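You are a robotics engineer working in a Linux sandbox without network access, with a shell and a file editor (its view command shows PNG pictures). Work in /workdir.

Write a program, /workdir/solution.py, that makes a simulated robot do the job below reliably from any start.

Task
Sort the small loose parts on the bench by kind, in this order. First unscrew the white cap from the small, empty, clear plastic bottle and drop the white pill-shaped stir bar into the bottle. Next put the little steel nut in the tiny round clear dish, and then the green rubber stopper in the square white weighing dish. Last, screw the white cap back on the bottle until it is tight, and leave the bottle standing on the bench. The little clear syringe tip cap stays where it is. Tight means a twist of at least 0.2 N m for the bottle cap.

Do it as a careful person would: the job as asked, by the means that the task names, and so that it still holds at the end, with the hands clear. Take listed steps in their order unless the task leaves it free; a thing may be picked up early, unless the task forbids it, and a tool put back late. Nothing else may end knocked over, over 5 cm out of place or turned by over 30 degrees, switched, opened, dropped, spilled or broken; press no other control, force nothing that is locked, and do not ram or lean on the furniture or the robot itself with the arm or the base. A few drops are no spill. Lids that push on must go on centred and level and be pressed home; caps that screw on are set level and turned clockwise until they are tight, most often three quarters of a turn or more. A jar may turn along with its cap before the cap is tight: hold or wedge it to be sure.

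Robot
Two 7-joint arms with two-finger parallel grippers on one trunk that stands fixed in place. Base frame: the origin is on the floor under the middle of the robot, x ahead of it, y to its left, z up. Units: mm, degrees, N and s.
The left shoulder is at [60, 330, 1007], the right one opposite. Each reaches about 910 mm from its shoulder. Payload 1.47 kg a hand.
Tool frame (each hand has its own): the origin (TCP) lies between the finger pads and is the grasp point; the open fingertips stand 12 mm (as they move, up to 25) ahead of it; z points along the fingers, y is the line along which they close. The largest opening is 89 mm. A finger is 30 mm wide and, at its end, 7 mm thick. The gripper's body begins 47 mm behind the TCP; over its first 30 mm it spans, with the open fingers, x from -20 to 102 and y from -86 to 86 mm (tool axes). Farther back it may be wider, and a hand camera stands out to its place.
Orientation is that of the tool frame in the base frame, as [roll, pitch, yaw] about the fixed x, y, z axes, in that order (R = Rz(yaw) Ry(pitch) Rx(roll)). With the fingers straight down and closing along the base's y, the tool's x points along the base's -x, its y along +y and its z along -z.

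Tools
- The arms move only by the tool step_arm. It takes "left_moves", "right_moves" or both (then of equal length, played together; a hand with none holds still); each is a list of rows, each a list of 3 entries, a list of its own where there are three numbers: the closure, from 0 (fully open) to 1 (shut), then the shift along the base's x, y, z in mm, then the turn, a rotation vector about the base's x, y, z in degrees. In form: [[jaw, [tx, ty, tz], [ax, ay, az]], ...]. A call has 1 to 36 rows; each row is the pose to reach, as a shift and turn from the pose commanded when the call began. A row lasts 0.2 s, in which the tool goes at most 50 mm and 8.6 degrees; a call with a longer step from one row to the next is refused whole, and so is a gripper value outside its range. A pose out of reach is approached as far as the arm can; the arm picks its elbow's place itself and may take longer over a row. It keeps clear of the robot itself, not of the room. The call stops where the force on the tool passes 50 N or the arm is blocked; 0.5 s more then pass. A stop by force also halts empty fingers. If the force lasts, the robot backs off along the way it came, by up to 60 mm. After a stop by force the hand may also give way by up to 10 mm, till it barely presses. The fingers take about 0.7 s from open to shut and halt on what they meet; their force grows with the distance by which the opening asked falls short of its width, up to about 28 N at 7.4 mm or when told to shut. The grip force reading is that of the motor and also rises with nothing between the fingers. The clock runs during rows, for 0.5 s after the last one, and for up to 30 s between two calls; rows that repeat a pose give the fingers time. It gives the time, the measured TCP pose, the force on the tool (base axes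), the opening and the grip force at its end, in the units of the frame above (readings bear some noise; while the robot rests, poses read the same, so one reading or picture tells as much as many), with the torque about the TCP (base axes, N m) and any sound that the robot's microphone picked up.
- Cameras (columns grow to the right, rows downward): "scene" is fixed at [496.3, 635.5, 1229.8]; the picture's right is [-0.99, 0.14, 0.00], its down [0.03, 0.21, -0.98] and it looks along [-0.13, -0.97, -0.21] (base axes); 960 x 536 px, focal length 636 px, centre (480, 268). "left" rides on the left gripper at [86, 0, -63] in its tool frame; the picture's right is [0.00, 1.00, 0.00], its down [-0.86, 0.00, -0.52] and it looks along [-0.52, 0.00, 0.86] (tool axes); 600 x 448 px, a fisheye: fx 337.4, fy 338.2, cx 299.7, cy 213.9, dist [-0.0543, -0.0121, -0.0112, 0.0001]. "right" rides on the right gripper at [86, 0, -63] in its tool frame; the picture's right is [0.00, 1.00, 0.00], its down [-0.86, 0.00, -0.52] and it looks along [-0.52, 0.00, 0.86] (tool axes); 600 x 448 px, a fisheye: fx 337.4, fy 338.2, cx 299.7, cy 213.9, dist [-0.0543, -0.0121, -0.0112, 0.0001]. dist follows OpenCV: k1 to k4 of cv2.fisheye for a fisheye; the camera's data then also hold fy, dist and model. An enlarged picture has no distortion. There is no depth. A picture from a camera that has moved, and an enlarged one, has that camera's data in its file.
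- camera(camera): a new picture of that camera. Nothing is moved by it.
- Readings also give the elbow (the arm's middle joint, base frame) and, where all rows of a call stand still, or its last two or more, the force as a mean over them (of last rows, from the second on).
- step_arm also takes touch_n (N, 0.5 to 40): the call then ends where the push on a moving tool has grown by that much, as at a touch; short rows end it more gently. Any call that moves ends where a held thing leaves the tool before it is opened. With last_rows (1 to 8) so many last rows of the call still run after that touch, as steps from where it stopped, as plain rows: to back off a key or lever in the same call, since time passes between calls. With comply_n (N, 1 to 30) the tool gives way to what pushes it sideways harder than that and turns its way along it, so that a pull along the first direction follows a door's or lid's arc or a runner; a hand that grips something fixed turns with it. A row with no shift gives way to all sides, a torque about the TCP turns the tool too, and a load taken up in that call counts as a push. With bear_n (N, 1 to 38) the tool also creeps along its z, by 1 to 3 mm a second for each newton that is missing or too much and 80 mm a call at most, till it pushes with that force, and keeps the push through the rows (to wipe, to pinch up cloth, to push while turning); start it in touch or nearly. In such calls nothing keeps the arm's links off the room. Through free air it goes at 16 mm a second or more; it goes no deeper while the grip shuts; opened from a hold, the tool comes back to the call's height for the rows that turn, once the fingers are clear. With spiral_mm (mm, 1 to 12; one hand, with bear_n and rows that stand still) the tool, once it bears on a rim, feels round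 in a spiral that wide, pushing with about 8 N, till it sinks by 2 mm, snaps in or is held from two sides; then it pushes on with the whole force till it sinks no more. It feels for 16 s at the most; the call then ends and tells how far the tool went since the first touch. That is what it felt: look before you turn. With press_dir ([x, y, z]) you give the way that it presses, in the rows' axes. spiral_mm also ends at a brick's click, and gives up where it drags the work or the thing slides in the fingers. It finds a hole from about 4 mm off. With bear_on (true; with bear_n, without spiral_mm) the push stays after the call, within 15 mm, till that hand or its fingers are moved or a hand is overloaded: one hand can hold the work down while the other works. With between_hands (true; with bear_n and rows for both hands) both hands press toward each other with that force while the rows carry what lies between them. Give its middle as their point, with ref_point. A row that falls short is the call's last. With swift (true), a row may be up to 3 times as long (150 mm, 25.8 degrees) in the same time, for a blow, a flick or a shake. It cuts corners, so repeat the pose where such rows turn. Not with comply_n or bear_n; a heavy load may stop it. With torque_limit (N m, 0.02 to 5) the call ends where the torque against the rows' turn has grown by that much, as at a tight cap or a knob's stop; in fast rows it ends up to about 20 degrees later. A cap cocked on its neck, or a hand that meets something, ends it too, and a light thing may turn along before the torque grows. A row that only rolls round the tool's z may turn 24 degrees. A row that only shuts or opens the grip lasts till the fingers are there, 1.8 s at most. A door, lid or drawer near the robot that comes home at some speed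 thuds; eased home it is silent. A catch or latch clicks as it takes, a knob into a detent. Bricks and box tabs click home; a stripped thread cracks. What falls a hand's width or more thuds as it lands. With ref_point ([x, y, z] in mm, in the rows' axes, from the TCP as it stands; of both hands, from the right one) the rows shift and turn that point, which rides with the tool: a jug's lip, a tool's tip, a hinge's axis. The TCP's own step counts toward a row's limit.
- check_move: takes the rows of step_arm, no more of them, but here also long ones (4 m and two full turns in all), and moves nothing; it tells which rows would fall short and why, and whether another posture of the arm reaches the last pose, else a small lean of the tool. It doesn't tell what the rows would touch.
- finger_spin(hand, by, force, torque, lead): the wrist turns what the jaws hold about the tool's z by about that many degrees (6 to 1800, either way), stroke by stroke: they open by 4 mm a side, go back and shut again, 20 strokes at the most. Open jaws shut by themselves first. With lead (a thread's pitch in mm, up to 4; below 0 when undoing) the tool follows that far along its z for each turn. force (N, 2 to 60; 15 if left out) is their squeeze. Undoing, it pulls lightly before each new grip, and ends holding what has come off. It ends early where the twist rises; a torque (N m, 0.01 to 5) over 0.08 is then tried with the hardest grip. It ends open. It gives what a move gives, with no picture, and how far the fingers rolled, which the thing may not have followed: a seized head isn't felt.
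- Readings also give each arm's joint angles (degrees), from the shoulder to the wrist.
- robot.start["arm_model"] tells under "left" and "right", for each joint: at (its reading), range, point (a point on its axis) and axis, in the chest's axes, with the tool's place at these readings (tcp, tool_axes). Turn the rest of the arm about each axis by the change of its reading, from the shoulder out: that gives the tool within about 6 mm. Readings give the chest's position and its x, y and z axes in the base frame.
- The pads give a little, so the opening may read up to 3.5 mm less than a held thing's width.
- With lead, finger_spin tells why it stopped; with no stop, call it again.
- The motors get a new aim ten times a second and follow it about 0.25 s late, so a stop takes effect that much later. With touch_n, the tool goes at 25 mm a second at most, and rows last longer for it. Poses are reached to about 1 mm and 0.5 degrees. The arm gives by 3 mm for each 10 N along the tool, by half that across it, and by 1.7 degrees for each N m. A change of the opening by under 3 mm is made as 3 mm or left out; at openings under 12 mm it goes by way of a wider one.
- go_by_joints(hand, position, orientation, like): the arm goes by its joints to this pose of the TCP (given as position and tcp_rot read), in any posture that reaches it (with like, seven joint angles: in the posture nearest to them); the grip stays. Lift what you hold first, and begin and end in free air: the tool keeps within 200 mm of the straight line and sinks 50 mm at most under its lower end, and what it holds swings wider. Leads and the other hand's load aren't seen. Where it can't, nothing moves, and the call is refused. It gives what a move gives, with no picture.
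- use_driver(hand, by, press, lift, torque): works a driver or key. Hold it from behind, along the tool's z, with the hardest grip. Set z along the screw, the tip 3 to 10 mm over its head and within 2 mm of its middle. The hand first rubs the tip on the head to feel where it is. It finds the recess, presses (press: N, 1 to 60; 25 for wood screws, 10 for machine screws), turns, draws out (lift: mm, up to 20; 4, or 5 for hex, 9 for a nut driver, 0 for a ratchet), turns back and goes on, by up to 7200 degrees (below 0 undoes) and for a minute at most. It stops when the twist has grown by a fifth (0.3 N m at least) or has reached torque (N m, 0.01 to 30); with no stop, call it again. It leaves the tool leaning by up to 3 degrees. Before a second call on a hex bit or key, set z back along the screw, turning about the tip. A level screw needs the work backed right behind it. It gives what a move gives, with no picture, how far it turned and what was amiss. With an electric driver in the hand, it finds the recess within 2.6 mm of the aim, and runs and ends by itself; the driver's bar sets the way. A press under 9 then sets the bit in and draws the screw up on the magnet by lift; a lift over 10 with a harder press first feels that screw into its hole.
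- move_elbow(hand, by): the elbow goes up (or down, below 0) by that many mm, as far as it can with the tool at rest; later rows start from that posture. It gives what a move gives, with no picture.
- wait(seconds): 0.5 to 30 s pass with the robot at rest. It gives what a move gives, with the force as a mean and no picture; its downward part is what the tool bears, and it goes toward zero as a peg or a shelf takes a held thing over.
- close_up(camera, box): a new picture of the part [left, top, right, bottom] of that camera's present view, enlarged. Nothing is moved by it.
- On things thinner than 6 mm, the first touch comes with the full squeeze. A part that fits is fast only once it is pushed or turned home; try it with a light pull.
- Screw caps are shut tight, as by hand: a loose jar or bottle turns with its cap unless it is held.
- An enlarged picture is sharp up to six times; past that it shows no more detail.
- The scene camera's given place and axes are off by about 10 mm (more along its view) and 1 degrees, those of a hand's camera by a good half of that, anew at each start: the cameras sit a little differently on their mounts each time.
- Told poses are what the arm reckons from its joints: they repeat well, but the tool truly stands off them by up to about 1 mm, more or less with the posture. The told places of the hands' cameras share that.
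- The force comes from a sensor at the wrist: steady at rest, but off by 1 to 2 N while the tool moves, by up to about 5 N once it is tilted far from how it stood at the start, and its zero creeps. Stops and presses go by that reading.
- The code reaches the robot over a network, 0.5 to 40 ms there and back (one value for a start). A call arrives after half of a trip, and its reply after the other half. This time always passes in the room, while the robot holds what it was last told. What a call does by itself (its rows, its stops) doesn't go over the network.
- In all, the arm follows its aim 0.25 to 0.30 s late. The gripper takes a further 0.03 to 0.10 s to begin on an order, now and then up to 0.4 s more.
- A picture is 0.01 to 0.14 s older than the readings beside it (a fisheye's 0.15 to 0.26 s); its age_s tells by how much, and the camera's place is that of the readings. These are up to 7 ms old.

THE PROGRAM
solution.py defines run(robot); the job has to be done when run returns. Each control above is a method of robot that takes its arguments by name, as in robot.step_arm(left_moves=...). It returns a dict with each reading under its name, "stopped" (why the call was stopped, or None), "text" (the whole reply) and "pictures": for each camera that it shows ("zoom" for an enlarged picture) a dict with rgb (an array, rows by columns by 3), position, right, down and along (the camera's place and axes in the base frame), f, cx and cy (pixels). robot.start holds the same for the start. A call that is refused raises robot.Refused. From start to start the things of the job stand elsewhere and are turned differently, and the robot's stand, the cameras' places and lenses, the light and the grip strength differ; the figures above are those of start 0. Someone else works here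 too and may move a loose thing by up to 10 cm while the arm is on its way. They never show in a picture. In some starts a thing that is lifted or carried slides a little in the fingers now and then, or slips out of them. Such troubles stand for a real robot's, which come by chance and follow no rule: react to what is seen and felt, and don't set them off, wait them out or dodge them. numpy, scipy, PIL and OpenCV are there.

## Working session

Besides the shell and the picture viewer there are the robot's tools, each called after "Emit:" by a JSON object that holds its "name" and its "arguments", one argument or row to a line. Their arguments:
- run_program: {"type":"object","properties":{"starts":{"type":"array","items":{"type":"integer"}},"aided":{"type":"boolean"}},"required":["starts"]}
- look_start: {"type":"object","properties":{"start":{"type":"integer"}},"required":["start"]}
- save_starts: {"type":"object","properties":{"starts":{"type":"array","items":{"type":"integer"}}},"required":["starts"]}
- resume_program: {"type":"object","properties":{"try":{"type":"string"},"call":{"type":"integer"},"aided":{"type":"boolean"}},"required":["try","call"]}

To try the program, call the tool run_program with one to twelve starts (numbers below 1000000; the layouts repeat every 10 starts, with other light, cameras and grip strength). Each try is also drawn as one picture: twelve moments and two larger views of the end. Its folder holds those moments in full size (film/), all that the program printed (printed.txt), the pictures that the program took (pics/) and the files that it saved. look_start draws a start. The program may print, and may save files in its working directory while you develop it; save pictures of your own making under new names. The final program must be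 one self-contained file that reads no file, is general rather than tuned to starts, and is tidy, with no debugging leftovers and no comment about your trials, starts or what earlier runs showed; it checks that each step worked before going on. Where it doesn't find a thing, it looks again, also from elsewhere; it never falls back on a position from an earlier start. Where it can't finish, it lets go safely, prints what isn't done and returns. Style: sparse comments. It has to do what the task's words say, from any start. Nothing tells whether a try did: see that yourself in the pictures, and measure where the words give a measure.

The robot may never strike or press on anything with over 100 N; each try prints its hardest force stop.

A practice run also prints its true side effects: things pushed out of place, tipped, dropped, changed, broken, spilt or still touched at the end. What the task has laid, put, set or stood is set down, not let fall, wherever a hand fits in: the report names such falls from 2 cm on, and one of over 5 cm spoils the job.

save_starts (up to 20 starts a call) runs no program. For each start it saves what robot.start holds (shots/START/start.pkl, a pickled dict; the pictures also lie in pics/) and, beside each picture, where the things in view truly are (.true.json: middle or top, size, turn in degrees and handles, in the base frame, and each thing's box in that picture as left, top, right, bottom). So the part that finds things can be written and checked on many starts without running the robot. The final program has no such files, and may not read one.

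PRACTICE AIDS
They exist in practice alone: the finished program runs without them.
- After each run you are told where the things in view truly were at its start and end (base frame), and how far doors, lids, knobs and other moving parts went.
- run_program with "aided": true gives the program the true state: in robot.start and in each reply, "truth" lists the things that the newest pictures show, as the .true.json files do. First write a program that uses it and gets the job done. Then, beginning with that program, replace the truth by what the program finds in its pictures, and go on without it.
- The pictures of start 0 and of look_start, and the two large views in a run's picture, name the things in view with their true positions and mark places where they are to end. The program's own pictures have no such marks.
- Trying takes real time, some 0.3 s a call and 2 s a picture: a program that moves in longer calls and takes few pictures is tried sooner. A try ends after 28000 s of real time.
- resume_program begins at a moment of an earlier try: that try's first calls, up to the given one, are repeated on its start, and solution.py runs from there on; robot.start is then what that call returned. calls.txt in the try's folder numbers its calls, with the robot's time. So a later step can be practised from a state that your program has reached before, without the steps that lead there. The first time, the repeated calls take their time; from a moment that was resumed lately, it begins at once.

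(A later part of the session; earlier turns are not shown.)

```bash
cd /workdir && cat src/g_job.py
```

```text
# The least score at which a sighting counts, and the height to look at.
SURE = {"capped bottle": (0.36, 100), "bottle": (0.34, 95), "cap": (0.36, 15), "bar": (0.44, 4), "nut": (0.38, 4),
        "dish": (0.38, 5), "tray": (0.54, 26), "stopper": (0.5, 20)}
# Heights of the floor and of the fingertips when letting go.
FLOORS = {"dish": (1, 8.5), "tray": (4, 8), None: (0, 1)}
INSIDE = {"bottle": 30, "dish": 15.5, "tray": 30}
FAR_LOOKS = [(520, 350, 300), (555, 210, 300), (520, 70, 300)]
NEAR_LOOKS = [(480, y, 210) for y in (440, 300, 160, 20)] + [(620, y, 210) for y in (20, 160, 300, 440)]
HOLD_JOINTS = {True: (50, 30, 12, 105, -125, 55, 140), False: (30, 36, -12, 104, 140, 61, -150)}
# Upright cylinders (distance behind the bottle, radius, height) that the holding arm fills.
HOLDING_ARM = [(40, 80, 75), (70, 30, 185), (110, 60, 120), (190, 55, 140), (270, 55, 160), (350, 60, 220)]
CAP_GRIP = BENCH + 122
STROKE = 60
TIGHT = 0.33  # N m, with a margin over what is asked


class Job:
    def __init__(self, robot):
        self.robot, state = robot, dict(robot.start)
        self.hands = self.left, self.right = [Hand(robot, state, name) for name in ("left", "right")]
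        self.bench, self.leads = Bench(), {}
        self.things = self.bench.things
        self.bottle = "capped bottle"
        self.heading = None  # of the left hand while it lies sideways for the bottle
        self.view, self.just_found, self.retrying = None, None, False

    # Looking

    def sweep(self, looks, calibrate=False):
        """Both cameras look straight down on the bench, each from several places."""
        views, fingers = [], {hand: [] for hand in self.hands}
        for x, y, height in looks:
            goals = [Pose(at([x, y - aside], BENCH + height), attitude(0, (25, 0))) for aside in (0, 420)]
            play({hand: hand.path(goal) + [goal] * 4 for hand, goal in zip(self.hands, goals)})
            for hand in self.hands:
                views.append(hand.picture(hand.centre - [0, 0.055 * hand.focal], 0.47 * hand.focal))
                if calibrate:
                    fingers[hand].append(hand.picture(hand.centre + [0, 0.1 * hand.focal], 0.6 * hand.focal))
        if calibrate:
            for hand in self.hands:
                hand.camera_offset += camera_offset(fingers[hand])
        return views

    def survey(self):
        play({hand: hand.path(Pose(at([380, 380 * hand.side], 1220), hand.aim.axes), hand.home) for hand in self.hands})
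        views = self.sweep(FAR_LOOKS, calibrate=True)
        clutter = Clutter(views)
        for kind in (self.bottle, "bar", "nut", "dish", "stopper", "tray"):
            self.leads[kind] = leads_in(views, kind, clutter, tumbled=False)
            if self.leads[kind] and self.leads[kind][0].score > SURE[kind][0] / 2:
                self.things[kind] = self.leads[kind].pop(0)
                clutter.forget(self.things[kind].xy, BULK[kind][0][0] * 1.3 + 10)
        self.bench.clutter = clutter

    def sight(self, hand, kind, half, around=None):
        """Looks for the thing near where it should be; returns how far from there it is, or None."""
        before = self.things.get(kind, Sighting(0, around))
        expected = before.xy if around is None else around
        least, height = SURE[kind]
        half += BULK[kind][0][0]
        self.view = hand.look(at(expected, BENCH + height), half)

        def merit(seen):
            likely = apart(seen.xy, expected) < 8 and kind in self.things
            return seen.score + 0.12 * likely - self.bench.doubt(kind, at(seen.xy, BENCH + height), self.view.eye)

        found = sightings(self.view, expected, half + 20, np.clip(half / 220, 0.4, 0.6), kind)
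        best = max(found, key=merit, default=None)
        if best is None or merit(best) < least:
            return None
        self.things[kind] = best._replace(turn=before.turn + wrap(best.turn - before.turn, 180))
        return apart(best.xy, expected)

    def watch(self, hand, xy, height, swing=0):
        """Brings the camera itself straight over the place, as nearly as the arm reaches."""
        azimuth = hand.outward(xy) + swing
        axes = attitude(azimuth, 25 * unit(azimuth))
        pose = Pose(at(xy, BENCH + height) - axes @ CAMERA_PLACE, axes)
        while not hand.reaches(pose):
            pose = Pose(pose.position - at(10 * unit(hand.outward(xy)), 0), axes)
        self.travel(hand, pose)

    def spot(self, kind, xy, height, half, swing=0):
        """Looks down on the place with the hand that is busy anyway, or else the nearer one."""
        hand = min(self.hands, key=lambda hand: apart(xy, hand.shoulder) - 300 * bool(hand.load) + 60 * hand.parked)
        self.watch(hand, xy, height, swing)
        return self.sight(hand, kind, half, xy) is not None

    def search(self, kind):
        """Looks from higher up and from other sides, then at the other likely places, then over the whole bench."""
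        self.let_go_of_bottle()
        last, self.just_found = self.things.pop(kind, None), kind
        looks = [(280, 60), (340, 190), (280, 150, 100), (280, 150, -100)]
        if last and any(self.spot(kind, last.xy, *look) for look in looks):
            return
        for looks in (None, FAR_LOOKS, NEAR_LOOKS):
            if looks:
                self.withdraw()
                self.leads[kind] = leads_in(self.sweep(looks), kind, self.bench.clutter)
            while self.leads.get(kind):
                if self.spot(kind, self.leads[kind].pop(0).xy, 280, 60):
                    return
        raise Failed(f"the {kind} is nowhere to be seen")

    def known(self, kind):
        return kind in self.things and self.things[kind].score > 0

    def locate(self, kind):
        if not self.known(kind):
            self.search(kind)

    def inspect(self, kind):
        if not (self.known(kind) and self.spot(kind, self.things[kind].xy, 280, 45)):
            self.search(kind)

    def confirm(self, hand, kind, half):
        """Checks that the thing is still in its place, unless it was only just seen from elsewhere."""
        moved, excused, self.just_found = self.sight(hand, kind, half), self.just_found == kind, None
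        if moved is None and not excused:
            self.search(kind)
            raise Retry(f"the {kind} was not seen in its place")
        if moved and moved > 12:
            raise Retry(f"the {kind} has moved")

    # Moving

    def route(self, hand, goal):
        """Up, across and down again; a load is carried no higher than it has to be."""
        stations = [(tips_of(end), azimuth_and_lean(end.axes)[0]) for end in (hand.aim, goal)]
        over_all = TRAVEL + 45 * (self.heading is not None)
        height = hand.load and self.bench.carry_height(hand, *stations) or over_all
        rise = BENCH + height - tips_of(hand.aim)[2]
        over = [hand.hover(tips, height, azimuth) for tips, azimuth in stations if tips[2] < BENCH + height - 5]
        return [raised(hand.aim, min(rise, 70))] * int(rise > 5) + over + [goal]

    def park(self, hand):
        if not hand.parked:
            hand.move(*self.route(hand, hand.home))

    def withdraw(self):
        self.let_go_of_bottle()
        for hand in self.hands:
            self.park(hand)

    def travel(self, hand, pose, gap=None):
        if hand is self.left:
            self.let_go_of_bottle()
            self.park(self.right)
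        elif self.heading is None:
            self.park(self.left)
        hand.move(*self.route(hand, pose), pose, gap=gap)

    def bring(self, hand, xy, azimuth):
        """Carries the load low, and stops a little short so that the camera sees the place."""
        short = xy - 20 * unit(azimuth)
        height = self.bench.carry_height(hand, (short, azimuth))
        self.travel(hand, hand.hover(short, height, azimuth) if height else hand.hover(xy, TRAVEL, azimuth))

    def approach(self, hand, kind, plan, gap=None):
        """Comes to rest over the planned pose and looks; returns that pose, corrected."""
        if self.heading is not None and plan(None).cost > 0.8:
            self.let_go_of_bottle()
        for _ in range(3):
            pose, before = plan(None).pose, self.things[kind]
            if pose is None:
                break
            azimuth = azimuth_and_lean(pose.axes)[0]
            if hand.load:
                self.bring(hand, before.xy, azimuth)
            else:
                self.travel(hand, hand.hover(before.xy, TRAVEL, azimuth), gap=gap)
            self.confirm(hand, kind, 110)
            now = self.things[kind]
            turned = now.pose != before.pose or (now.pose == "lying" and abs(now.turn - before.turn) > 40)
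            if not turned and (pose := plan(azimuth).pose):
                return pose
        raise Retry(f"the {hand.name} hand finds no way to the {kind}")

    def touch_down(self, hand, kind, pose, grip):
        """Feels for the bench on either side of a flat thing."""
        hand.feel(raised(pose, -4), touch_n=2)
        on_dish = self.bench.distance(kind, "dish") < 24 or self.bench.distance(kind, "tray") < 35
        if hand.aim.position[2] > pose.position[2] + 3 + 7 * on_dish:
            raise Retry(f"the fingers landed on something beside the {kind}")
        if abs(pose.axes[2, 1]) > 0.03:
            hand.feel(raised(hand.aim, 1), gap=grip.widths[1] + 3, settle=2)
            hand.feel(raised(hand.aim, -6), touch_n=2)
        hand.move(raised(hand.aim, 0.4))

    def pick(self, hand, kind):
        plan = partial(self.bench.grasp, hand, kind)
        pose = self.approach(hand, kind, plan, GRIPS[kind, self.things[kind].pose].opening)
        seen = self.things[kind]
        grip = GRIPS[kind, seen.pose]
        if kind != "cap" or seen.pose == "upright":
            hand.move(raised(pose, 50), touch_n=8)
            moved = self.sight(hand, kind, 30)
            if moved is None or self.things[kind].pose != seen.pose:
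                self.things[kind] = seen
            elif moved > 12 or not (pose := plan(hand.azimuth).pose):
                raise Retry(f"the {kind} has moved")
        seen = self.things[kind]
        hand.move(raised(pose, 35), gap=grip.opening, touch_n=8)
        self.bench.misses.append(hand.azimuth)
        if grip.tips:
            hand.move(pose, touch_n=3)
        else:
            self.touch_down(hand, kind, pose, grip)
        hand.set_gap(0)
        if not grip.widths[0] < hand.gap < grip.widths[1]:
            raise Retry(f"the fingers missed the {kind}")
        position, axes = hand.aim
        middle = axes.T @ (at(seen.xy, BENCH + grip.middle) - position) * [1, 0, 1]
        up, under = UP, grip.middle
        if flips(axes):
            up, under = at(unit(hand.azimuth), 0), 16.5 if seen.pose == "inverted" else 10.5
        level = seen.pose == "upright" and axes[2, 2] < -0.999
        hand.load = Load(kind, hand.gap, middle, axes.T @ up, axes.T @ at(unit(seen.turn), 0), under, level)
        self.bench.misses = []
        del self.things[kind]

    def set_down(self, hand, target, xy=None):
        """Lowers the load into a dish or onto the bench, and lets go."""
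        load, (floor, tips) = hand.load, FLOORS[target]

        def plan(near):
            return self.bench.release(hand, self.things[target].xy if target else xy, floor, tips, [target], near)

        if target:
            pose = self.approach(hand, target, plan)
        elif pose := plan(None).pose:
            self.travel(hand, raised(pose, 70))
        else:
            raise Retry(f"there is no room for the {load.kind}")
        height = pose.position[2]
        hand.move(raised(pose, min(60, hand.aim.position[2] - height)), raised(pose, 18), step=35)
        hand.feel(raised(pose, max(-4, least_height(pose.axes, load.width + 9, tips) - height)), touch_n=2)
        if hand.aim.position[2] > height + 12:
            raise Retry(f"something is in the way of the {load.kind}")
        xy = (hand.aim.position + hand.aim.axes @ load.middle)[:2]
        self.things[load.kind] = Sighting(1, xy, hand.azimuth, "lying" if load.kind == "bar" else "upright")
        hand.set_gap(max(load.width + 9, 20))
        hand.move(raised(hand.aim, 12), raised(hand.aim, 65), step=12)

    def lay_aside(self, hand, *others):
        """Sets the load down on bare bench, where the other hands reach it too."""
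        room = 120 if hand.load.kind == "cap" and not hand.load.level else 62
        self.set_down(hand, None, self.bench.free_spot(tips_of(hand.aim)[:2], [hand, *others], room=room))

    # The parts

    def carrier(self, kind, target):
        """The hand that holds the thing already, or else the one best placed to fetch it."""
        for hand in self.hands:
            if hand.load and hand.load.kind == kind:
                return hand
        self.locate(kind)
        hand = min(self.hands, key=lambda hand: self.bench.grasp(hand, kind).cost + self.strain(hand, kind, target))
        self.pick(hand, kind)
        return hand

    def strain(self, hand, kind, target):
        """How hard it is for the hand to bring the thing to the target; from 2 on it cannot."""
        if kind == "cap":
            return 3.0 * (hand is self.left)
        distance = apart(self.things[target].xy, hand.shoulder)
        return 2.0 if distance > (830 if target == "bottle" else 775) else max(0, distance - 620) / 400

    def fetch(self, kind, target):
        """Returns a hand that holds the thing; it goes by way of the bench to change hands or be righted."""
        self.locate(target)
        for _ in range(8):
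            hand = self.carrier(kind, target)
            if self.strain(hand, kind, target) < 2 and (kind != "cap" or hand.load.level):
                return hand
            self.let_go_of_bottle()
            self.lay_aside(hand, *([self.right] if kind == "cap" else self.hands))
        raise Failed(f"the {kind} cannot be brought to the {target}")

    def lies_in(self, kind, target):
        self.inspect(kind)
        self.inspect(target)
        return self.bench.distance(kind, target) < INSIDE[target]

    def already_in(self, kind, target):
        return self.retrying and not any(hand.load for hand in self.hands) and self.lies_in(kind, target)

    def put(self, kind, target):
        if self.already_in(kind, target):
            return
        self.set_down(self.fetch(kind, target), target)
        if not self.lies_in(kind, target):
            raise Retry(f"the {kind} is not in the {target}")

    def shows_through_neck(self, hand, empty):
        """Whether the bottle's floor looks less plain than when it was empty, from above or a little aside."""
        for offset in ((0, 0), (16, 0), (0, 16), (-16, 0), (0, -16)):
            self.watch(hand, self.things["bottle"].xy + offset, 280)
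            if self.sight(hand, "bottle", 50) is not None:
                if unevenness(self.view, self.things["bottle"].xy) > empty + 0.025:
                    return True
        return False

    def drop_bar(self):
        """Tips the bar's end into the neck and lets go."""
        if self.already_in("bar", "bottle"):
            return
        hand = self.fetch("bar", "bottle")
        self.watch(hand, self.things["bottle"].xy, 280)
        self.confirm(hand, "bottle", 50)
        xy = self.things["bottle"].xy
        empty = unevenness(self.view, xy)
        along = hand.load.along * -np.sign(hand.load.along[0])
        heading = hand.outward(xy)
        axes = attitude(heading, np.clip(65 - np.degrees(np.arcsin(along[2])), 45, 80) * unit(heading))
        in_neck = Pose(at(xy, RIM + 0.5) - axes @ (hand.load.middle + 8 * along), axes)
        hand.move(raised(in_neck, 45), raised(in_neck, 16))
        hand.feel(in_neck, touch_n=2)
        if hand.aim.position[2] > in_neck.position[2] + 4:
            hand.move(raised(hand.aim, 60))
            self.lay_aside(hand)
            raise Retry("the bar met the rim")
        self.things["bar"] = Sighting(0, xy)
        hand.set_gap(22)
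        hand.move(raised(hand.aim, 50))
        if not (self.shows_through_neck(hand, empty) or self.lies_in("bar", "bottle")):
            raise Retry("the bar fell beside the bottle")

    # The bottle and its cap

    @property
    def capped(self):
        return self.bottle == "capped bottle"

    def note_cap(self, on):
        seen = self.things.pop(self.bottle)
        self.bottle = "capped bottle" if on else "bottle"
        self.things[self.bottle] = seen

    def lie_sideways(self):
        """Turns the left hand nearly flat, high over the place from which it will hold the bottle."""
        left = self.left
        self.travel(left, left.hover((tips_of(left.aim)[:2] + [400, 150]) / 2, 230, -60), gap=FULL_GAP)
        for pose in self.bench.hold_poses(left, self.right, self.bottle):
            heading = azimuth_and_lean(pose.axes)[0]
            with suppress(self.robot.Refused):
                left.change_posture(raised(pose, 190), HOLD_JOINTS[wrap(heading - left.outward(pose.position)) > 0])
                self.heading = heading
                return pose
        raise Failed("the left hand cannot get at the bottle")

    def hold_bottle(self):
        """The left hand comes down beside the bottle, grips its body and brings it into the right hand's reach."""
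        left, kind = self.left, self.bottle
        if self.bench.holding_arm:
            return
        self.let_go_of_bottle()
        self.locate(kind)
        left.move(raised(self.lie_sideways(), 125))
        self.confirm(left, kind, 40)
        xy, heading = self.things[kind].xy, self.heading
        left.move(raised(hold_pose(xy, heading), 100))
        left.move(hold_pose(xy, heading), touch_n=5)
        left.set_gap(0)
        if not 55 < left.gap < 64:
            raise Retry("the left hand missed the bottle")
        if not self.right.reaches(Pose(at(xy, CAP_GRIP + 30), attitude(0))):
            xy = self.bench.free_spot(xy, [self.right], [kind], 70)
            left.move(raised(left.aim, 45), raised(hold_pose(xy, heading), 45), step=20)
            left.feel(raised(hold_pose(xy, heading), -3), touch_n=2)
            self.things[kind] = Sighting(1, xy)
        self.bench.holding_arm = [(Sighting(1, xy - back * unit(heading)), *size, 0) for back, *size in HOLDING_ARM]

    def let_go_of_bottle(self):
        if self.heading is not None:
            self.park(self.right)
            self.bench.holding_arm = []
            self.left.set_gap(FULL_GAP)
            self.left.feel(Pose(at(self.left.aim.position, BENCH + 244), self.left.aim.axes), step=30)
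            self.left.stand_up()
            self.heading = None

    def over_bottle(self, azimuth, gap=None):
        """Brings the right hand over the held bottle; returns the bottle's axis."""
        held = self.things[self.bottle]
        self.travel(self.right, self.right.hover(held.xy, TRAVEL + 15 * (not self.capped), azimuth), gap=gap)
        moved = self.sight(self.right, self.bottle, 12)
        if moved is None or moved > 7:
            self.things[self.bottle] = held
        return self.things[self.bottle].xy

    def regrip(self, xy, height, azimuth):
        right = self.right
        right.set_gap(44)
        right.move(Pose(at(xy, height), right.aim.axes), Pose(at(xy, height), attitude(azimuth)))
        right.set_gap(0)
        if 17 < right.gap < 28:
            self.note_cap(on=False)
            self.things.setdefault("cap", Sighting(0, xy))
            raise Retry("the neck is bare")
        if not 30 < right.gap < 35:
            raise Retry("the fingers missed the cap")

    def take_cap_off(self):
        right = self.right
        self.hold_bottle()
        first, last = self.heading - STROKE / 2, self.heading + STROKE / 2
        xy = self.over_bottle(first, 48)
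        right.move(Pose(at(xy, CAP_GRIP), attitude(first)), touch_n=4)
        for stroke in range(14):
            height = CAP_GRIP + 0.5 * min(stroke, 6)
            self.regrip(xy, height, first)
            right.move(Pose(at(xy, height + 0.5), attitude(last)))
            if stroke >= 5 and stroke % 2 and not right.feel(raised(right.aim, 24), touch_n=4) and right.gap > 30:
                self.note_cap(on=False)
                right.load = Load("cap", right.gap, np.array([0, 0, 17.0]), -UP, np.array([1.0, 0, 0]), 14, True)
                return
        raise Failed("the cap does not come off")

    def unscrew(self):
        if self.capped:
            self.take_cap_off()
        if self.right.load:
            self.lay_aside(self.right)
        self.let_go_of_bottle()
        self.locate("cap")

    def seat_cap(self):
        """Sets the cap level on the neck, feeling round for it if it lands on the rim."""
        right = self.right
        self.hold_bottle()
        self.fetch("cap", "bottle")
        self.hold_bottle()
        azimuth, load = self.heading + STROKE / 2, right.load
        axes = attitude(azimuth)
        xy = self.over_bottle(azimuth) - (axes @ load.middle)[:2]
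        seated = Pose(at(xy, RIM - 14.5 + load.under + load.middle[2]), axes)

        def on_rim():
            return right.aim.position[2] > seated.position[2] + 9

        right.move(raised(seated, 28), step=20)
        right.feel(raised(seated, -3), touch_n=3)
        if on_rim():
            right.feel(right.aim, settle=9, bear_n=8)
        if on_rim() and not right.feel(right.aim, settle=2, bear_n=6, spiral_mm=5):
            right.move(Pose(at(xy, right.aim.position[2]), axes))
        if on_rim():
            raise Retry("the cap does not sit on the neck")
        self.note_cap(on=True)

    def tighten(self, last):
        """Turns on in small steps as far as this grip goes; tells whether the cap is tight."""
        right, slack = self.right, self.right.twist
        while wrap(right.azimuth - last) > 1:
            right.move(Pose(right.aim.position, attitude(right.azimuth - 2)), settle=1)
            if right.twist - slack > TIGHT:
                return True
        return False

    def screw_on(self):
        right = self.right
        if self.capped:
            self.take_cap_off()
        self.seat_cap()
        xy = self.things[self.bottle].xy
        first, last = self.heading + STROKE / 2, self.heading - STROKE / 2
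        turned, snug, tight = 0, False, False
        while not tight:
            if turned > 700:
                raise Retry("the thread does not take")
            self.regrip(xy, CAP_GRIP + max(0, 2.5 - turned / 120), first)
            if snug:
                tight = self.tighten(last)
            else:
                snug = bool(right.feel(Pose(right.aim.position, attitude(last)), bear_n=4, torque_limit=0.15))
            turned += wrap(first - right.azimuth)
        if turned < 150:
            raise Retry("the cap is cocked")
        right.set_gap(50)
        right.move(raised(right.aim, 30))

    def leave_bottle(self):
        self.let_go_of_bottle()
        self.inspect(self.bottle)
        self.withdraw()

    # The whole job

    def recover(self):
        """Opens and lifts the hands after a mishap, and notes where a lost load may lie."""
        for hand in (self.right, self.left):
            if hand.dropped:
                self.things[hand.load.kind] = Sighting(0, tips_of(hand.aim)[:2])
                if hand.load.kind == "cap" and self.bench.holding_arm and self.bench.distance("cap", "bottle") < 45:
                    self.note_cap(on=True)  # it may have fallen onto the neck, so feel there first
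                hand.load = None
            if hand is self.left and self.heading is not None:
                continue
            if not hand.load and hand.jaw == 1:
                hand.set_gap(max(hand.gap + 9, 24))
            if tips_of(hand.aim)[2] < BENCH + TRAVEL - 5:
                hand.feel(raised(hand.aim, 30), hand.hover(tips_of(hand.aim), TRAVEL, hand.azimuth), step=25)
            if hand.cramped:
                hand.stand_up()

    def attempt(self, step, tries=8):
        for number in range(tries):
            try:
                self.retrying = number > 0
                if self.retrying:
                    self.recover()
                return step()
            except (Retry, self.robot.Refused) as mishap:
                print(f"{mishap}; trying again")
        raise Failed("too many tries")

    def let_go_safely(self):
        with suppress(Retry, self.robot.Refused):
            self.recover()
        for hand in self.hands:
            with suppress(Failed):
                self.attempt(lambda hand=hand: hand.load and self.lay_aside(hand), 3)
        with suppress(Failed):
            self.attempt(self.withdraw, 3)

    def run(self):
        undone = {"look over the bench": self.survey,
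                  "unscrew the cap and lay it aside": self.unscrew,
                  "drop the stir bar into the bottle": self.drop_bar,
                  "put the nut in the clear dish": partial(self.put, "nut", "dish"),
                  "put the stopper in the weighing dish": partial(self.put, "stopper", "tray"),
                  "screw the cap back on": self.screw_on,
                  "leave the bottle standing": self.leave_bottle}
        for words, step in list(undone.items()):
            try:
                self.attempt(step)
                del undone[words]
            except Failed as reason:
                print(f"Could not {words}: {reason}.")
                self.let_go_safely()
                if step == self.survey or (step == self.unscrew and self.capped):
                    break
        print(f"Not done: {'; '.join(undone)}." if undone else "All done.")


def run(robot):
    Job(robot).run()
```

```bash
cd /workdir && cat src/d_find.py src/e_map.py; cat t18.py
```

```text
NORMALS = np.exp(1j * np.radians(np.arange(1, 362, 2.0)))


def evenly(corners):
    """Evenly spaced points and their normals along a closed line, as complex numbers."""
    run = np.r_[0, np.cumsum(np.abs(np.diff(corners)))]
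    points = np.interp(np.linspace(0, run[-1], 600, endpoint=False), run, corners)
    tangents = np.roll(points, -1) - np.roll(points, 1)
    return points, -1j * tangents / np.abs(tangents)


def square(side, radius, _slope=0):
    return evenly((np.sign(NORMALS.real) + 1j * np.sign(NORMALS.imag)) * (side / 2 - radius) + radius * NORMALS)


def ring(radius):
    return partial(square, 2 * radius, radius)


def roller(length, radius, slope):
    """The outline of a cylinder lying along x, seen along a ray that shifts by `slope` for each unit of height."""
    across, upward = NORMALS.imag, (NORMALS * np.conj(slope)).real
    rounding = (1j * across + slope * upward) / np.hypot(across, upward)
    return evenly(np.sign(NORMALS.real) * length / 2 + radius * rounding)


# outlines: (height over the bench, outline, weight); core: radius of the plain middle, dark if hollow;
# alone: radius of the bare bench around it.
Shape = namedtuple("Shape", "outlines core alone turns hollow", defaults=(0, (0,), False))
SHAPES = {
    ("capped bottle", "upright"): Shape([(111.5, ring(16.4), 1.0), (90.5, ring(16.5), 0.4), (64, ring(30.4), 0.7)], 12),
    ("bottle", "upright"): Shape([(110, ring(10.5), 1.0), (84, ring(12), 0.5),
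                                  (64, ring(30.4), 1.0), (66, ring(27.7), 0.6)], 8),
    ("cap", "upright"): Shape([(20.5, ring(16.3), 1.0), (0, ring(16.5), 0.4)], 12),
    ("cap", "inverted"): Shape([(21, ring(16.3), 0.6), (21, ring(12.4), 1.0), (0, ring(16.5), 0.3)], 10, hollow=True),
    ("cap", "lying"): Shape([(16.5, partial(roller, 21, 16.4), 1.0)], 8, 28, range(0, 180, 5)),
    ("bar", "lying"): Shape([(4, partial(roller, 18.3, 4.1), 1.0)], 3, 15, range(0, 180, 10)),
    ("nut", "upright"): Shape([(4, ring(5.8), 1.0), (5, ring(2.7), 0.5)], 2.2, 12),
    ("dish", "upright"): Shape([(7, ring(21.3), 1.0), (1, ring(21), 0.7)], 16),
    ("tray", "upright"): Shape([(26, partial(square, 74, 12), 1.0)], 30, 0, range(0, 90, 4)),
}
Sighting = namedtuple("Sighting", "score xy turn pose", defaults=(0.0, "upright"))


def edges_of(image, valid, step):
    """Sharp edges of any contrast, as complex numbers with twice the angle of their normal."""
    sigma = max(0.8, 0.35 / step)
    detail = cv2.GaussianBlur(image, (0, 0), sigma) - cv2.GaussianBlur(image, (0, 0), 4 * sigma)
    gradient = cv2.Sobel(detail, -1, 0, 1, scale=sigma / 8) + 1j * cv2.Sobel(detail, -1, 1, 0, scale=sigma / 8)
    valid = ndimage.binary_erosion(valid, iterations=int(4 * sigma), border_value=1)
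    energy = (np.abs(gradient) ** 2).mean(2).astype(np.float32) * valid
    grain = max(0.06, np.percentile(energy[valid], 35) * 5) if valid.any() else 1.0
    field = (gradient ** 2).mean(2) * valid / (0.6 * energy + 0.6 * cv2.GaussianBlur(energy, (0, 0), 3 * sigma) + grain)
    return field.astype(np.complex64), energy / grain


def stamp(points, values, step, blur):
    half = int(np.abs(points).max() / step + 3 * blur + 2)
    kernel = np.zeros((2 * half + 1,) * 2, np.float32)
    cells = tuple(np.rint(part / step).astype(int) + half for part in (points.real, points.imag))
    np.add.at(kernel, cells, values / len(points))
    return cv2.GaussianBlur(kernel, (0, 0), blur)


def correlate(image, kernel):
    return cv2.filter2D(np.ascontiguousarray(image, np.float32), -1, kernel, borderType=cv2.BORDER_CONSTANT)


def tint(colours, bench):
    relative = (colours + 5) / (bench + 5)
    return np.ptp(relative, axis=-1) / relative.max(-1)


def paleness(grey, grid):
    """Steel always shows a dark face somewhere; clear plastic does not."""
    darkest = ndimage.minimum_filter(cv2.GaussianBlur(grey, (0, 0), 0.7 / grid.step), int(13 / grid.step))
    return 2 * np.maximum(0, darkest - 0.53)


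def misfit(view, grid, kind, shape, image, valid, energy):
    """How far each place's colours and surroundings speak against the thing."""
    bench = view.bench_colour()
    core = cv2.blur(image, (int(1.6 * shape.core / grid.step) | 1,) * 2)
    tone = core.mean(2) / bench.mean()
    doubt = 3 * np.maximum(0, tint(core, bench) - (0.3 if kind == "nut" or shape.hollow else 0.14))
    doubt += 1 - cv2.blur(valid.astype(np.float32), (int(2 * shape.core / grid.step) | 1,) * 2)
    if kind == "nut":
        doubt += paleness(image.mean(2) / bench.mean(), grid)
    else:
        doubt += 2 * np.maximum(0, tone - 0.6 if shape.hollow else 0.55 - tone)
    if shape.alone:
        around = stamp(shape.alone * NORMALS, 1, grid.step, 1 / grid.step)
        seen = np.maximum(correlate(valid, around), 0.1)
        outside = np.maximum(correlate(image.mean(2) * valid, around) / seen / bench.mean(), 0.01)
        doubt += 0.6 * correlate(energy > 8, around) / seen + 2 * np.maximum(0, 0.6 - outside)
        doubt += 2 * np.maximum(0, tone / outside - 0.7 if kind == "nut" else 0.8 - tone / outside)
    return doubt


def sightings(view, centre, half, step, kind, tumbled=True):
    """The places in a square where the thing fits the picture best, in its usual pose or in any."""
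    grid = Grid.around(centre, half, 1.6 * step if kind == "tray" else step)
    if kind == "stopper":
        return green_sightings(view, grid)
    usual, *others = [pose for name, pose in SHAPES if name == kind]
    found, odd = outline_sightings(view, grid, kind, usual), []
    if tumbled and kind == "nut":
        odd = specks(view, grid)
    elif tumbled:
        odd = [s for pose in others for s in outline_sightings(view, grid, kind, pose)]
    found += [o for o in odd if not any(apart(o.xy, s.xy) < 9 and s.score > 0.75 * o.score for s in found)]
    return sorted(found, key=lambda s: -s.score)[:8]


def peaks(score, grid):
    return np.argwhere((score == ndimage.maximum_filter(score, int(16 / grid.step))) & (score > 0.15))


def outline_sightings(view, grid, kind, pose):
    shape, ray = SHAPES[kind, pose], at(grid.centre, BENCH) - view.eye
    planes = {height: view.flatten(grid, height) for height, _, _ in shape.outlines}
    edges = {height: edges_of(*plane, grid.step) for height, plane in planes.items()}
    blur = max(0.7, 0.4 / grid.step)
    best, turns = np.full(grid.shape, -1, np.float32), np.zeros(grid.shape)
    for angle in shape.turns:
        spin, score = np.exp(1j * np.radians(angle)), 0
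        for height, outline, weight in shape.outlines:
            points, normals = outline(complex(*ray[:2]) / ray[2] / spin)
            for part in (np.real, np.imag):
                kernel = stamp(points * spin, part((normals * spin) ** 2), grid.step, blur)
                score += weight * correlate(part(edges[height][0]), kernel)
        turns[score > best] = angle
        best = np.maximum(best, score)
    top = shape.outlines[0][0]
    best = best / sum(weight for _, _, weight in shape.outlines)
    best -= misfit(view, grid, kind, shape, *planes[top], edges[top][1])
    return [Sighting(float(best[i, j]), grid.place((i, j)), turns[i, j], pose) for i, j in peaks(best, grid)]


def specks(view, grid):
    """Small dark spots that stand alone on the bench: the nut, also when it stands on its edge."""
    (image, valid), bench = view.flatten(grid, 4), view.bench_colour()
    grey, half = image.mean(2) / bench.mean(), int(13 / grid.step)
    ends = [np.rint(half * unit(angle)).astype(int) for angle in range(0, 180, 15)]
    lines = [cv2.line(np.zeros((2 * half + 1,) * 2, np.uint8), half - end, half + end, 1) for end in ends]
    ground = np.min([cv2.morphologyEx(grey, cv2.MORPH_CLOSE, line) for line in lines], axis=0)
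    score = 1.5 * cv2.GaussianBlur((1 - grey / np.maximum(ground, 0.05)) * valid, (0, 0), 2.5 / grid.step)
    around = stamp(13 * NORMALS, 1, grid.step, 1 / grid.step)
    seen = np.maximum(correlate(valid, around), 0.1)
    outside, squared = (correlate(grey ** k * valid, around) / seen for k in (1, 2))
    score -= 2 * np.maximum(0, 0.6 - outside) + 1.5 * np.maximum(0, np.sqrt(np.abs(squared - outside ** 2)) - 0.08)
    score -= paleness(grey, grid) + 3 * np.maximum(0, tint(cv2.blur(image, (half // 2,) * 2), bench) - 0.3)
    score -= 1 - cv2.blur(valid.astype(np.float32), (half, half))
    return [Sighting(0.55 * float(np.tanh(2.8 * score[i, j])), grid.place((i, j))) for i, j in peaks(score, grid)]


def green_sightings(view, grid):
    """Fits the stopper, on either end or on its side, to each green patch."""
    red, green, blue = np.moveaxis(cv2.GaussianBlur(view.rgb, (0, 0), 1) / view.bench_colour(), -1, 0)
    mask = (green - np.maximum(red, blue) > 0.2 * green + 0.02).astype(np.float32)
    labels, _ = ndimage.label(view.onto(mask, grid, 20) > 0.5)
    valid = view.onto(view.clear(), grid, 20) > 0.5
    poses = [("upright", 0, UP, 18), ("inverted", 0, -UP, 18)]
    poses += [("lying", a, at(0.98 * unit(a), 0.17), 11) for a in range(0, 360, 15)]
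    found = []
    for label in np.flatnonzero(np.bincount(labels.ravel())[1:] * grid.step ** 2 > 250) + 1:
        patch = labels == label
        middle, fits = grid.place(ndimage.center_of_mass(patch)), []
        for pose, angle, axis, height in poses:
            across = np.linalg.svd(axis[None])[2][1:]
            circle = np.array([unit(a) for a in range(0, 360, 20)]) @ across
            xy = middle
            for _ in range(3):
                drawn = np.zeros(grid.shape, np.uint8)
                for part in (((18, 13.3), (6, 13.3)), ((6, 10.5), (-18, 8.3))):
                    rays = np.concatenate([at(xy, BENCH + height) + axis * h + circle * r for h, r in part]) - view.eye
                    outline = grid.index(view.eye + rays * (BENCH + 20 - view.eye[2]) / rays[:, 2:])
                    hull = cv2.convexHull(np.rint(8 * outline[:, ::-1]).astype(np.int32))
                    cv2.fillConvexPoly(drawn, hull, 1, shift=3)
                drawn &= valid
                if drawn.any():
                    xy = xy + middle - grid.place(np.argwhere(drawn).mean(0))
            overlap = (drawn & patch).sum() / (drawn | patch).sum()
            fits.append(Sighting(overlap - 0.25 + 0.02 * (pose == "upright"), xy, angle, pose))
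        found.append(max(fits, key=lambda s: s.score))
    return sorted(found, key=lambda s: -s.score)


def leads_in(views, kind, clutter, tumbled=True):
    """The likeliest places on the bench; a place counts by its two best pictures."""
    sighted = [s for view in views for s in sightings(view, view.eye, 250, 0.7, kind, tumbled)
               if clutter.doubt(s.xy, kind) < 0.3]
    rest, joined = sorted(sighted, key=lambda s: -s.score), []
    while rest:
        near = [np.linalg.norm(s.xy - rest[0].xy) < 9 for s in rest]
        group = [s for s, close in zip(rest, near) if close]
        rest = [s for s, close in zip(rest, near) if not close]
        score, xy = sum(s.score for s in group[:2]) / 2, np.mean([s.xy for s in group[:3]], axis=0)
        joined.append(group[0]._replace(score=score, xy=xy))
    return sorted(joined, key=lambda s: -s.score)[:4]


def unevenness(view, xy):
    """How far from plain the bottle's floor looks through its neck."""
    grid = Grid.around(xy, 10, 0.25)
    grey = cv2.GaussianBlur(view.flatten(grid, RIM - BENCH - 5)[0].mean(2), (0, 0), 2)
    floor = grey[np.linalg.norm(grid.points() - xy, axis=2) < 6]
    return 1 - floor.min() / floor.max()


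def cover(view):
    """1 where the picture shows something other than the bare bench."""
    bench, smooth = view.bench_colour(), cv2.GaussianBlur(view.rgb, (0, 0), 1)
    energy = edges_of(view.rgb, view.clear() > 0, 1.0)[1]
    marks = (smooth.mean(2) < 0.55 * bench.mean()) | (tint(smooth, bench) > 0.13) | (energy > 6)
    marks = cv2.morphologyEx(marks.astype(np.uint8), cv2.MORPH_CLOSE, np.ones((9, 9), np.uint8))
    holes, _ = ndimage.label(marks == 0)
    marks |= (np.bincount(holes.ravel()) < (0.14 * view.focal) ** 2)[holes]
    return cv2.dilate(marks, np.ones((5, 5), np.uint8)).astype(np.float32)


class Clutter:
    """What else stands on the bench, as the space that looks covered in every picture."""

    STEP, LEVELS = 4.0, 45

    def __init__(self, views):
        self.grid = grid = Grid([300, -600], [900, 620], self.STEP)
        x = grid.points()[..., 0]
        masks = [(view, cover(view), view.clear()) for view in views]

        def votes(height, front):
            seen, covered = np.zeros(grid.shape), np.zeros(grid.shape)
            for view, marks, clear in masks:
                behind = view.eye[0] + (x - view.eye[0]) * (view.eye[2] - BENCH) / (view.eye[2] - BENCH - height)
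                visible = (view.onto(clear, grid, height) > 0.99) & (behind > front)
                seen += visible
                covered += visible & (view.onto(marks, grid, height) > 0.3)
            return seen, covered

        seen, covered = votes(0, 0)
        border = (covered.sum(1) > 0.55 * seen.sum(1)) & (x[:, 0] < 530)
        self.front = x[border, 0].max(initial=390)
        levels, self.height = np.zeros(grid.shape), np.zeros(grid.shape)
        for level, height in enumerate(np.arange(12, 136, 8.0), 1):
            seen, covered = votes(height, self.front + 6)
            solid = (covered == seen) & (x > self.front + 8) & ((seen > 1) | (levels == level - 1))
            levels += solid
            self.height[solid & (levels > 0.45 * level)] = height + 4  # the foot of a clear thing may not show
        thin = (self.height > 0) & ~ndimage.binary_opening(self.height > 0, np.ones((1, 4)))
        seams = ndimage.binary_dilation(thin.sum(0) > 15)[None] & thin
        filled = ndimage.grey_closing(np.where(seams, 0, self.height), 5)
        self.height = np.minimum(filled, np.maximum(ndimage.grey_opening(filled, 4), 28))  # what is narrow is not tall
        self.distance = None

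    def doubt(self, xy, kind):
        """How far it speaks against a sighting that it lies off the bench or inside the clutter."""
        bare = self.grid.points()[self.height == 0]
        depth = np.linalg.norm(bare - xy, axis=1).min()
        return (xy[0] < self.front - 8) + 0.02 * max(0, depth - 1.3 * BULK[kind][0][0] - 14)

    def forget(self, xy, radius):
        self.height[np.linalg.norm(self.grid.points() - xy, axis=2) < radius] = 0
        self.distance = None

    def room(self, points):
        """Distance from each point to the clutter."""
        if self.distance is None:
            free = self.height[..., None] <= self.STEP * np.arange(self.LEVELS)
            self.distance = ndimage.distance_transform_edt(free, self.STEP)
        index = np.concatenate([self.grid.index(points), (points[..., 2:] - BENCH) / self.STEP], axis=-1)
        return ndimage.map_coordinates(self.distance, np.moveaxis(index, -1, 0), order=1, mode="nearest")
# t18.py run... : rebuild the clutter map from the survey views and draw it
import sys; from lv import *
def survey_views(run):
    L=log(run)['views']; offs={}
    for d in L:
        if 'off' in d: offs.setdefault(d['h'],d['off'])
    return [view(dict(d,off=offs.get(d['h'],np.zeros(3)))) for d in L[:12:2]]
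def pic(c):
    h=c.height; im=cv2.applyColorMap(np.clip(h*255/136,0,255).astype(np.uint8),cv2.COLORMAP_JET); im[h==0]=255
    return cv2.resize(im[::-1,::-1],None,fx=3,fy=3,interpolation=cv2.INTER_NEAREST)
if __name__=='__main__':
    ims=[]
    for r in sys.argv[1:]:
        c=Clutter(survey_views(r.replace('_','_start'))); im=pic(c); cv2.putText(im,r,(5,25),0,0.8,(0,0,0),2); ims.append(im[100:])
    cv2.imwrite('v/a.png',np.vstack(ims))
```

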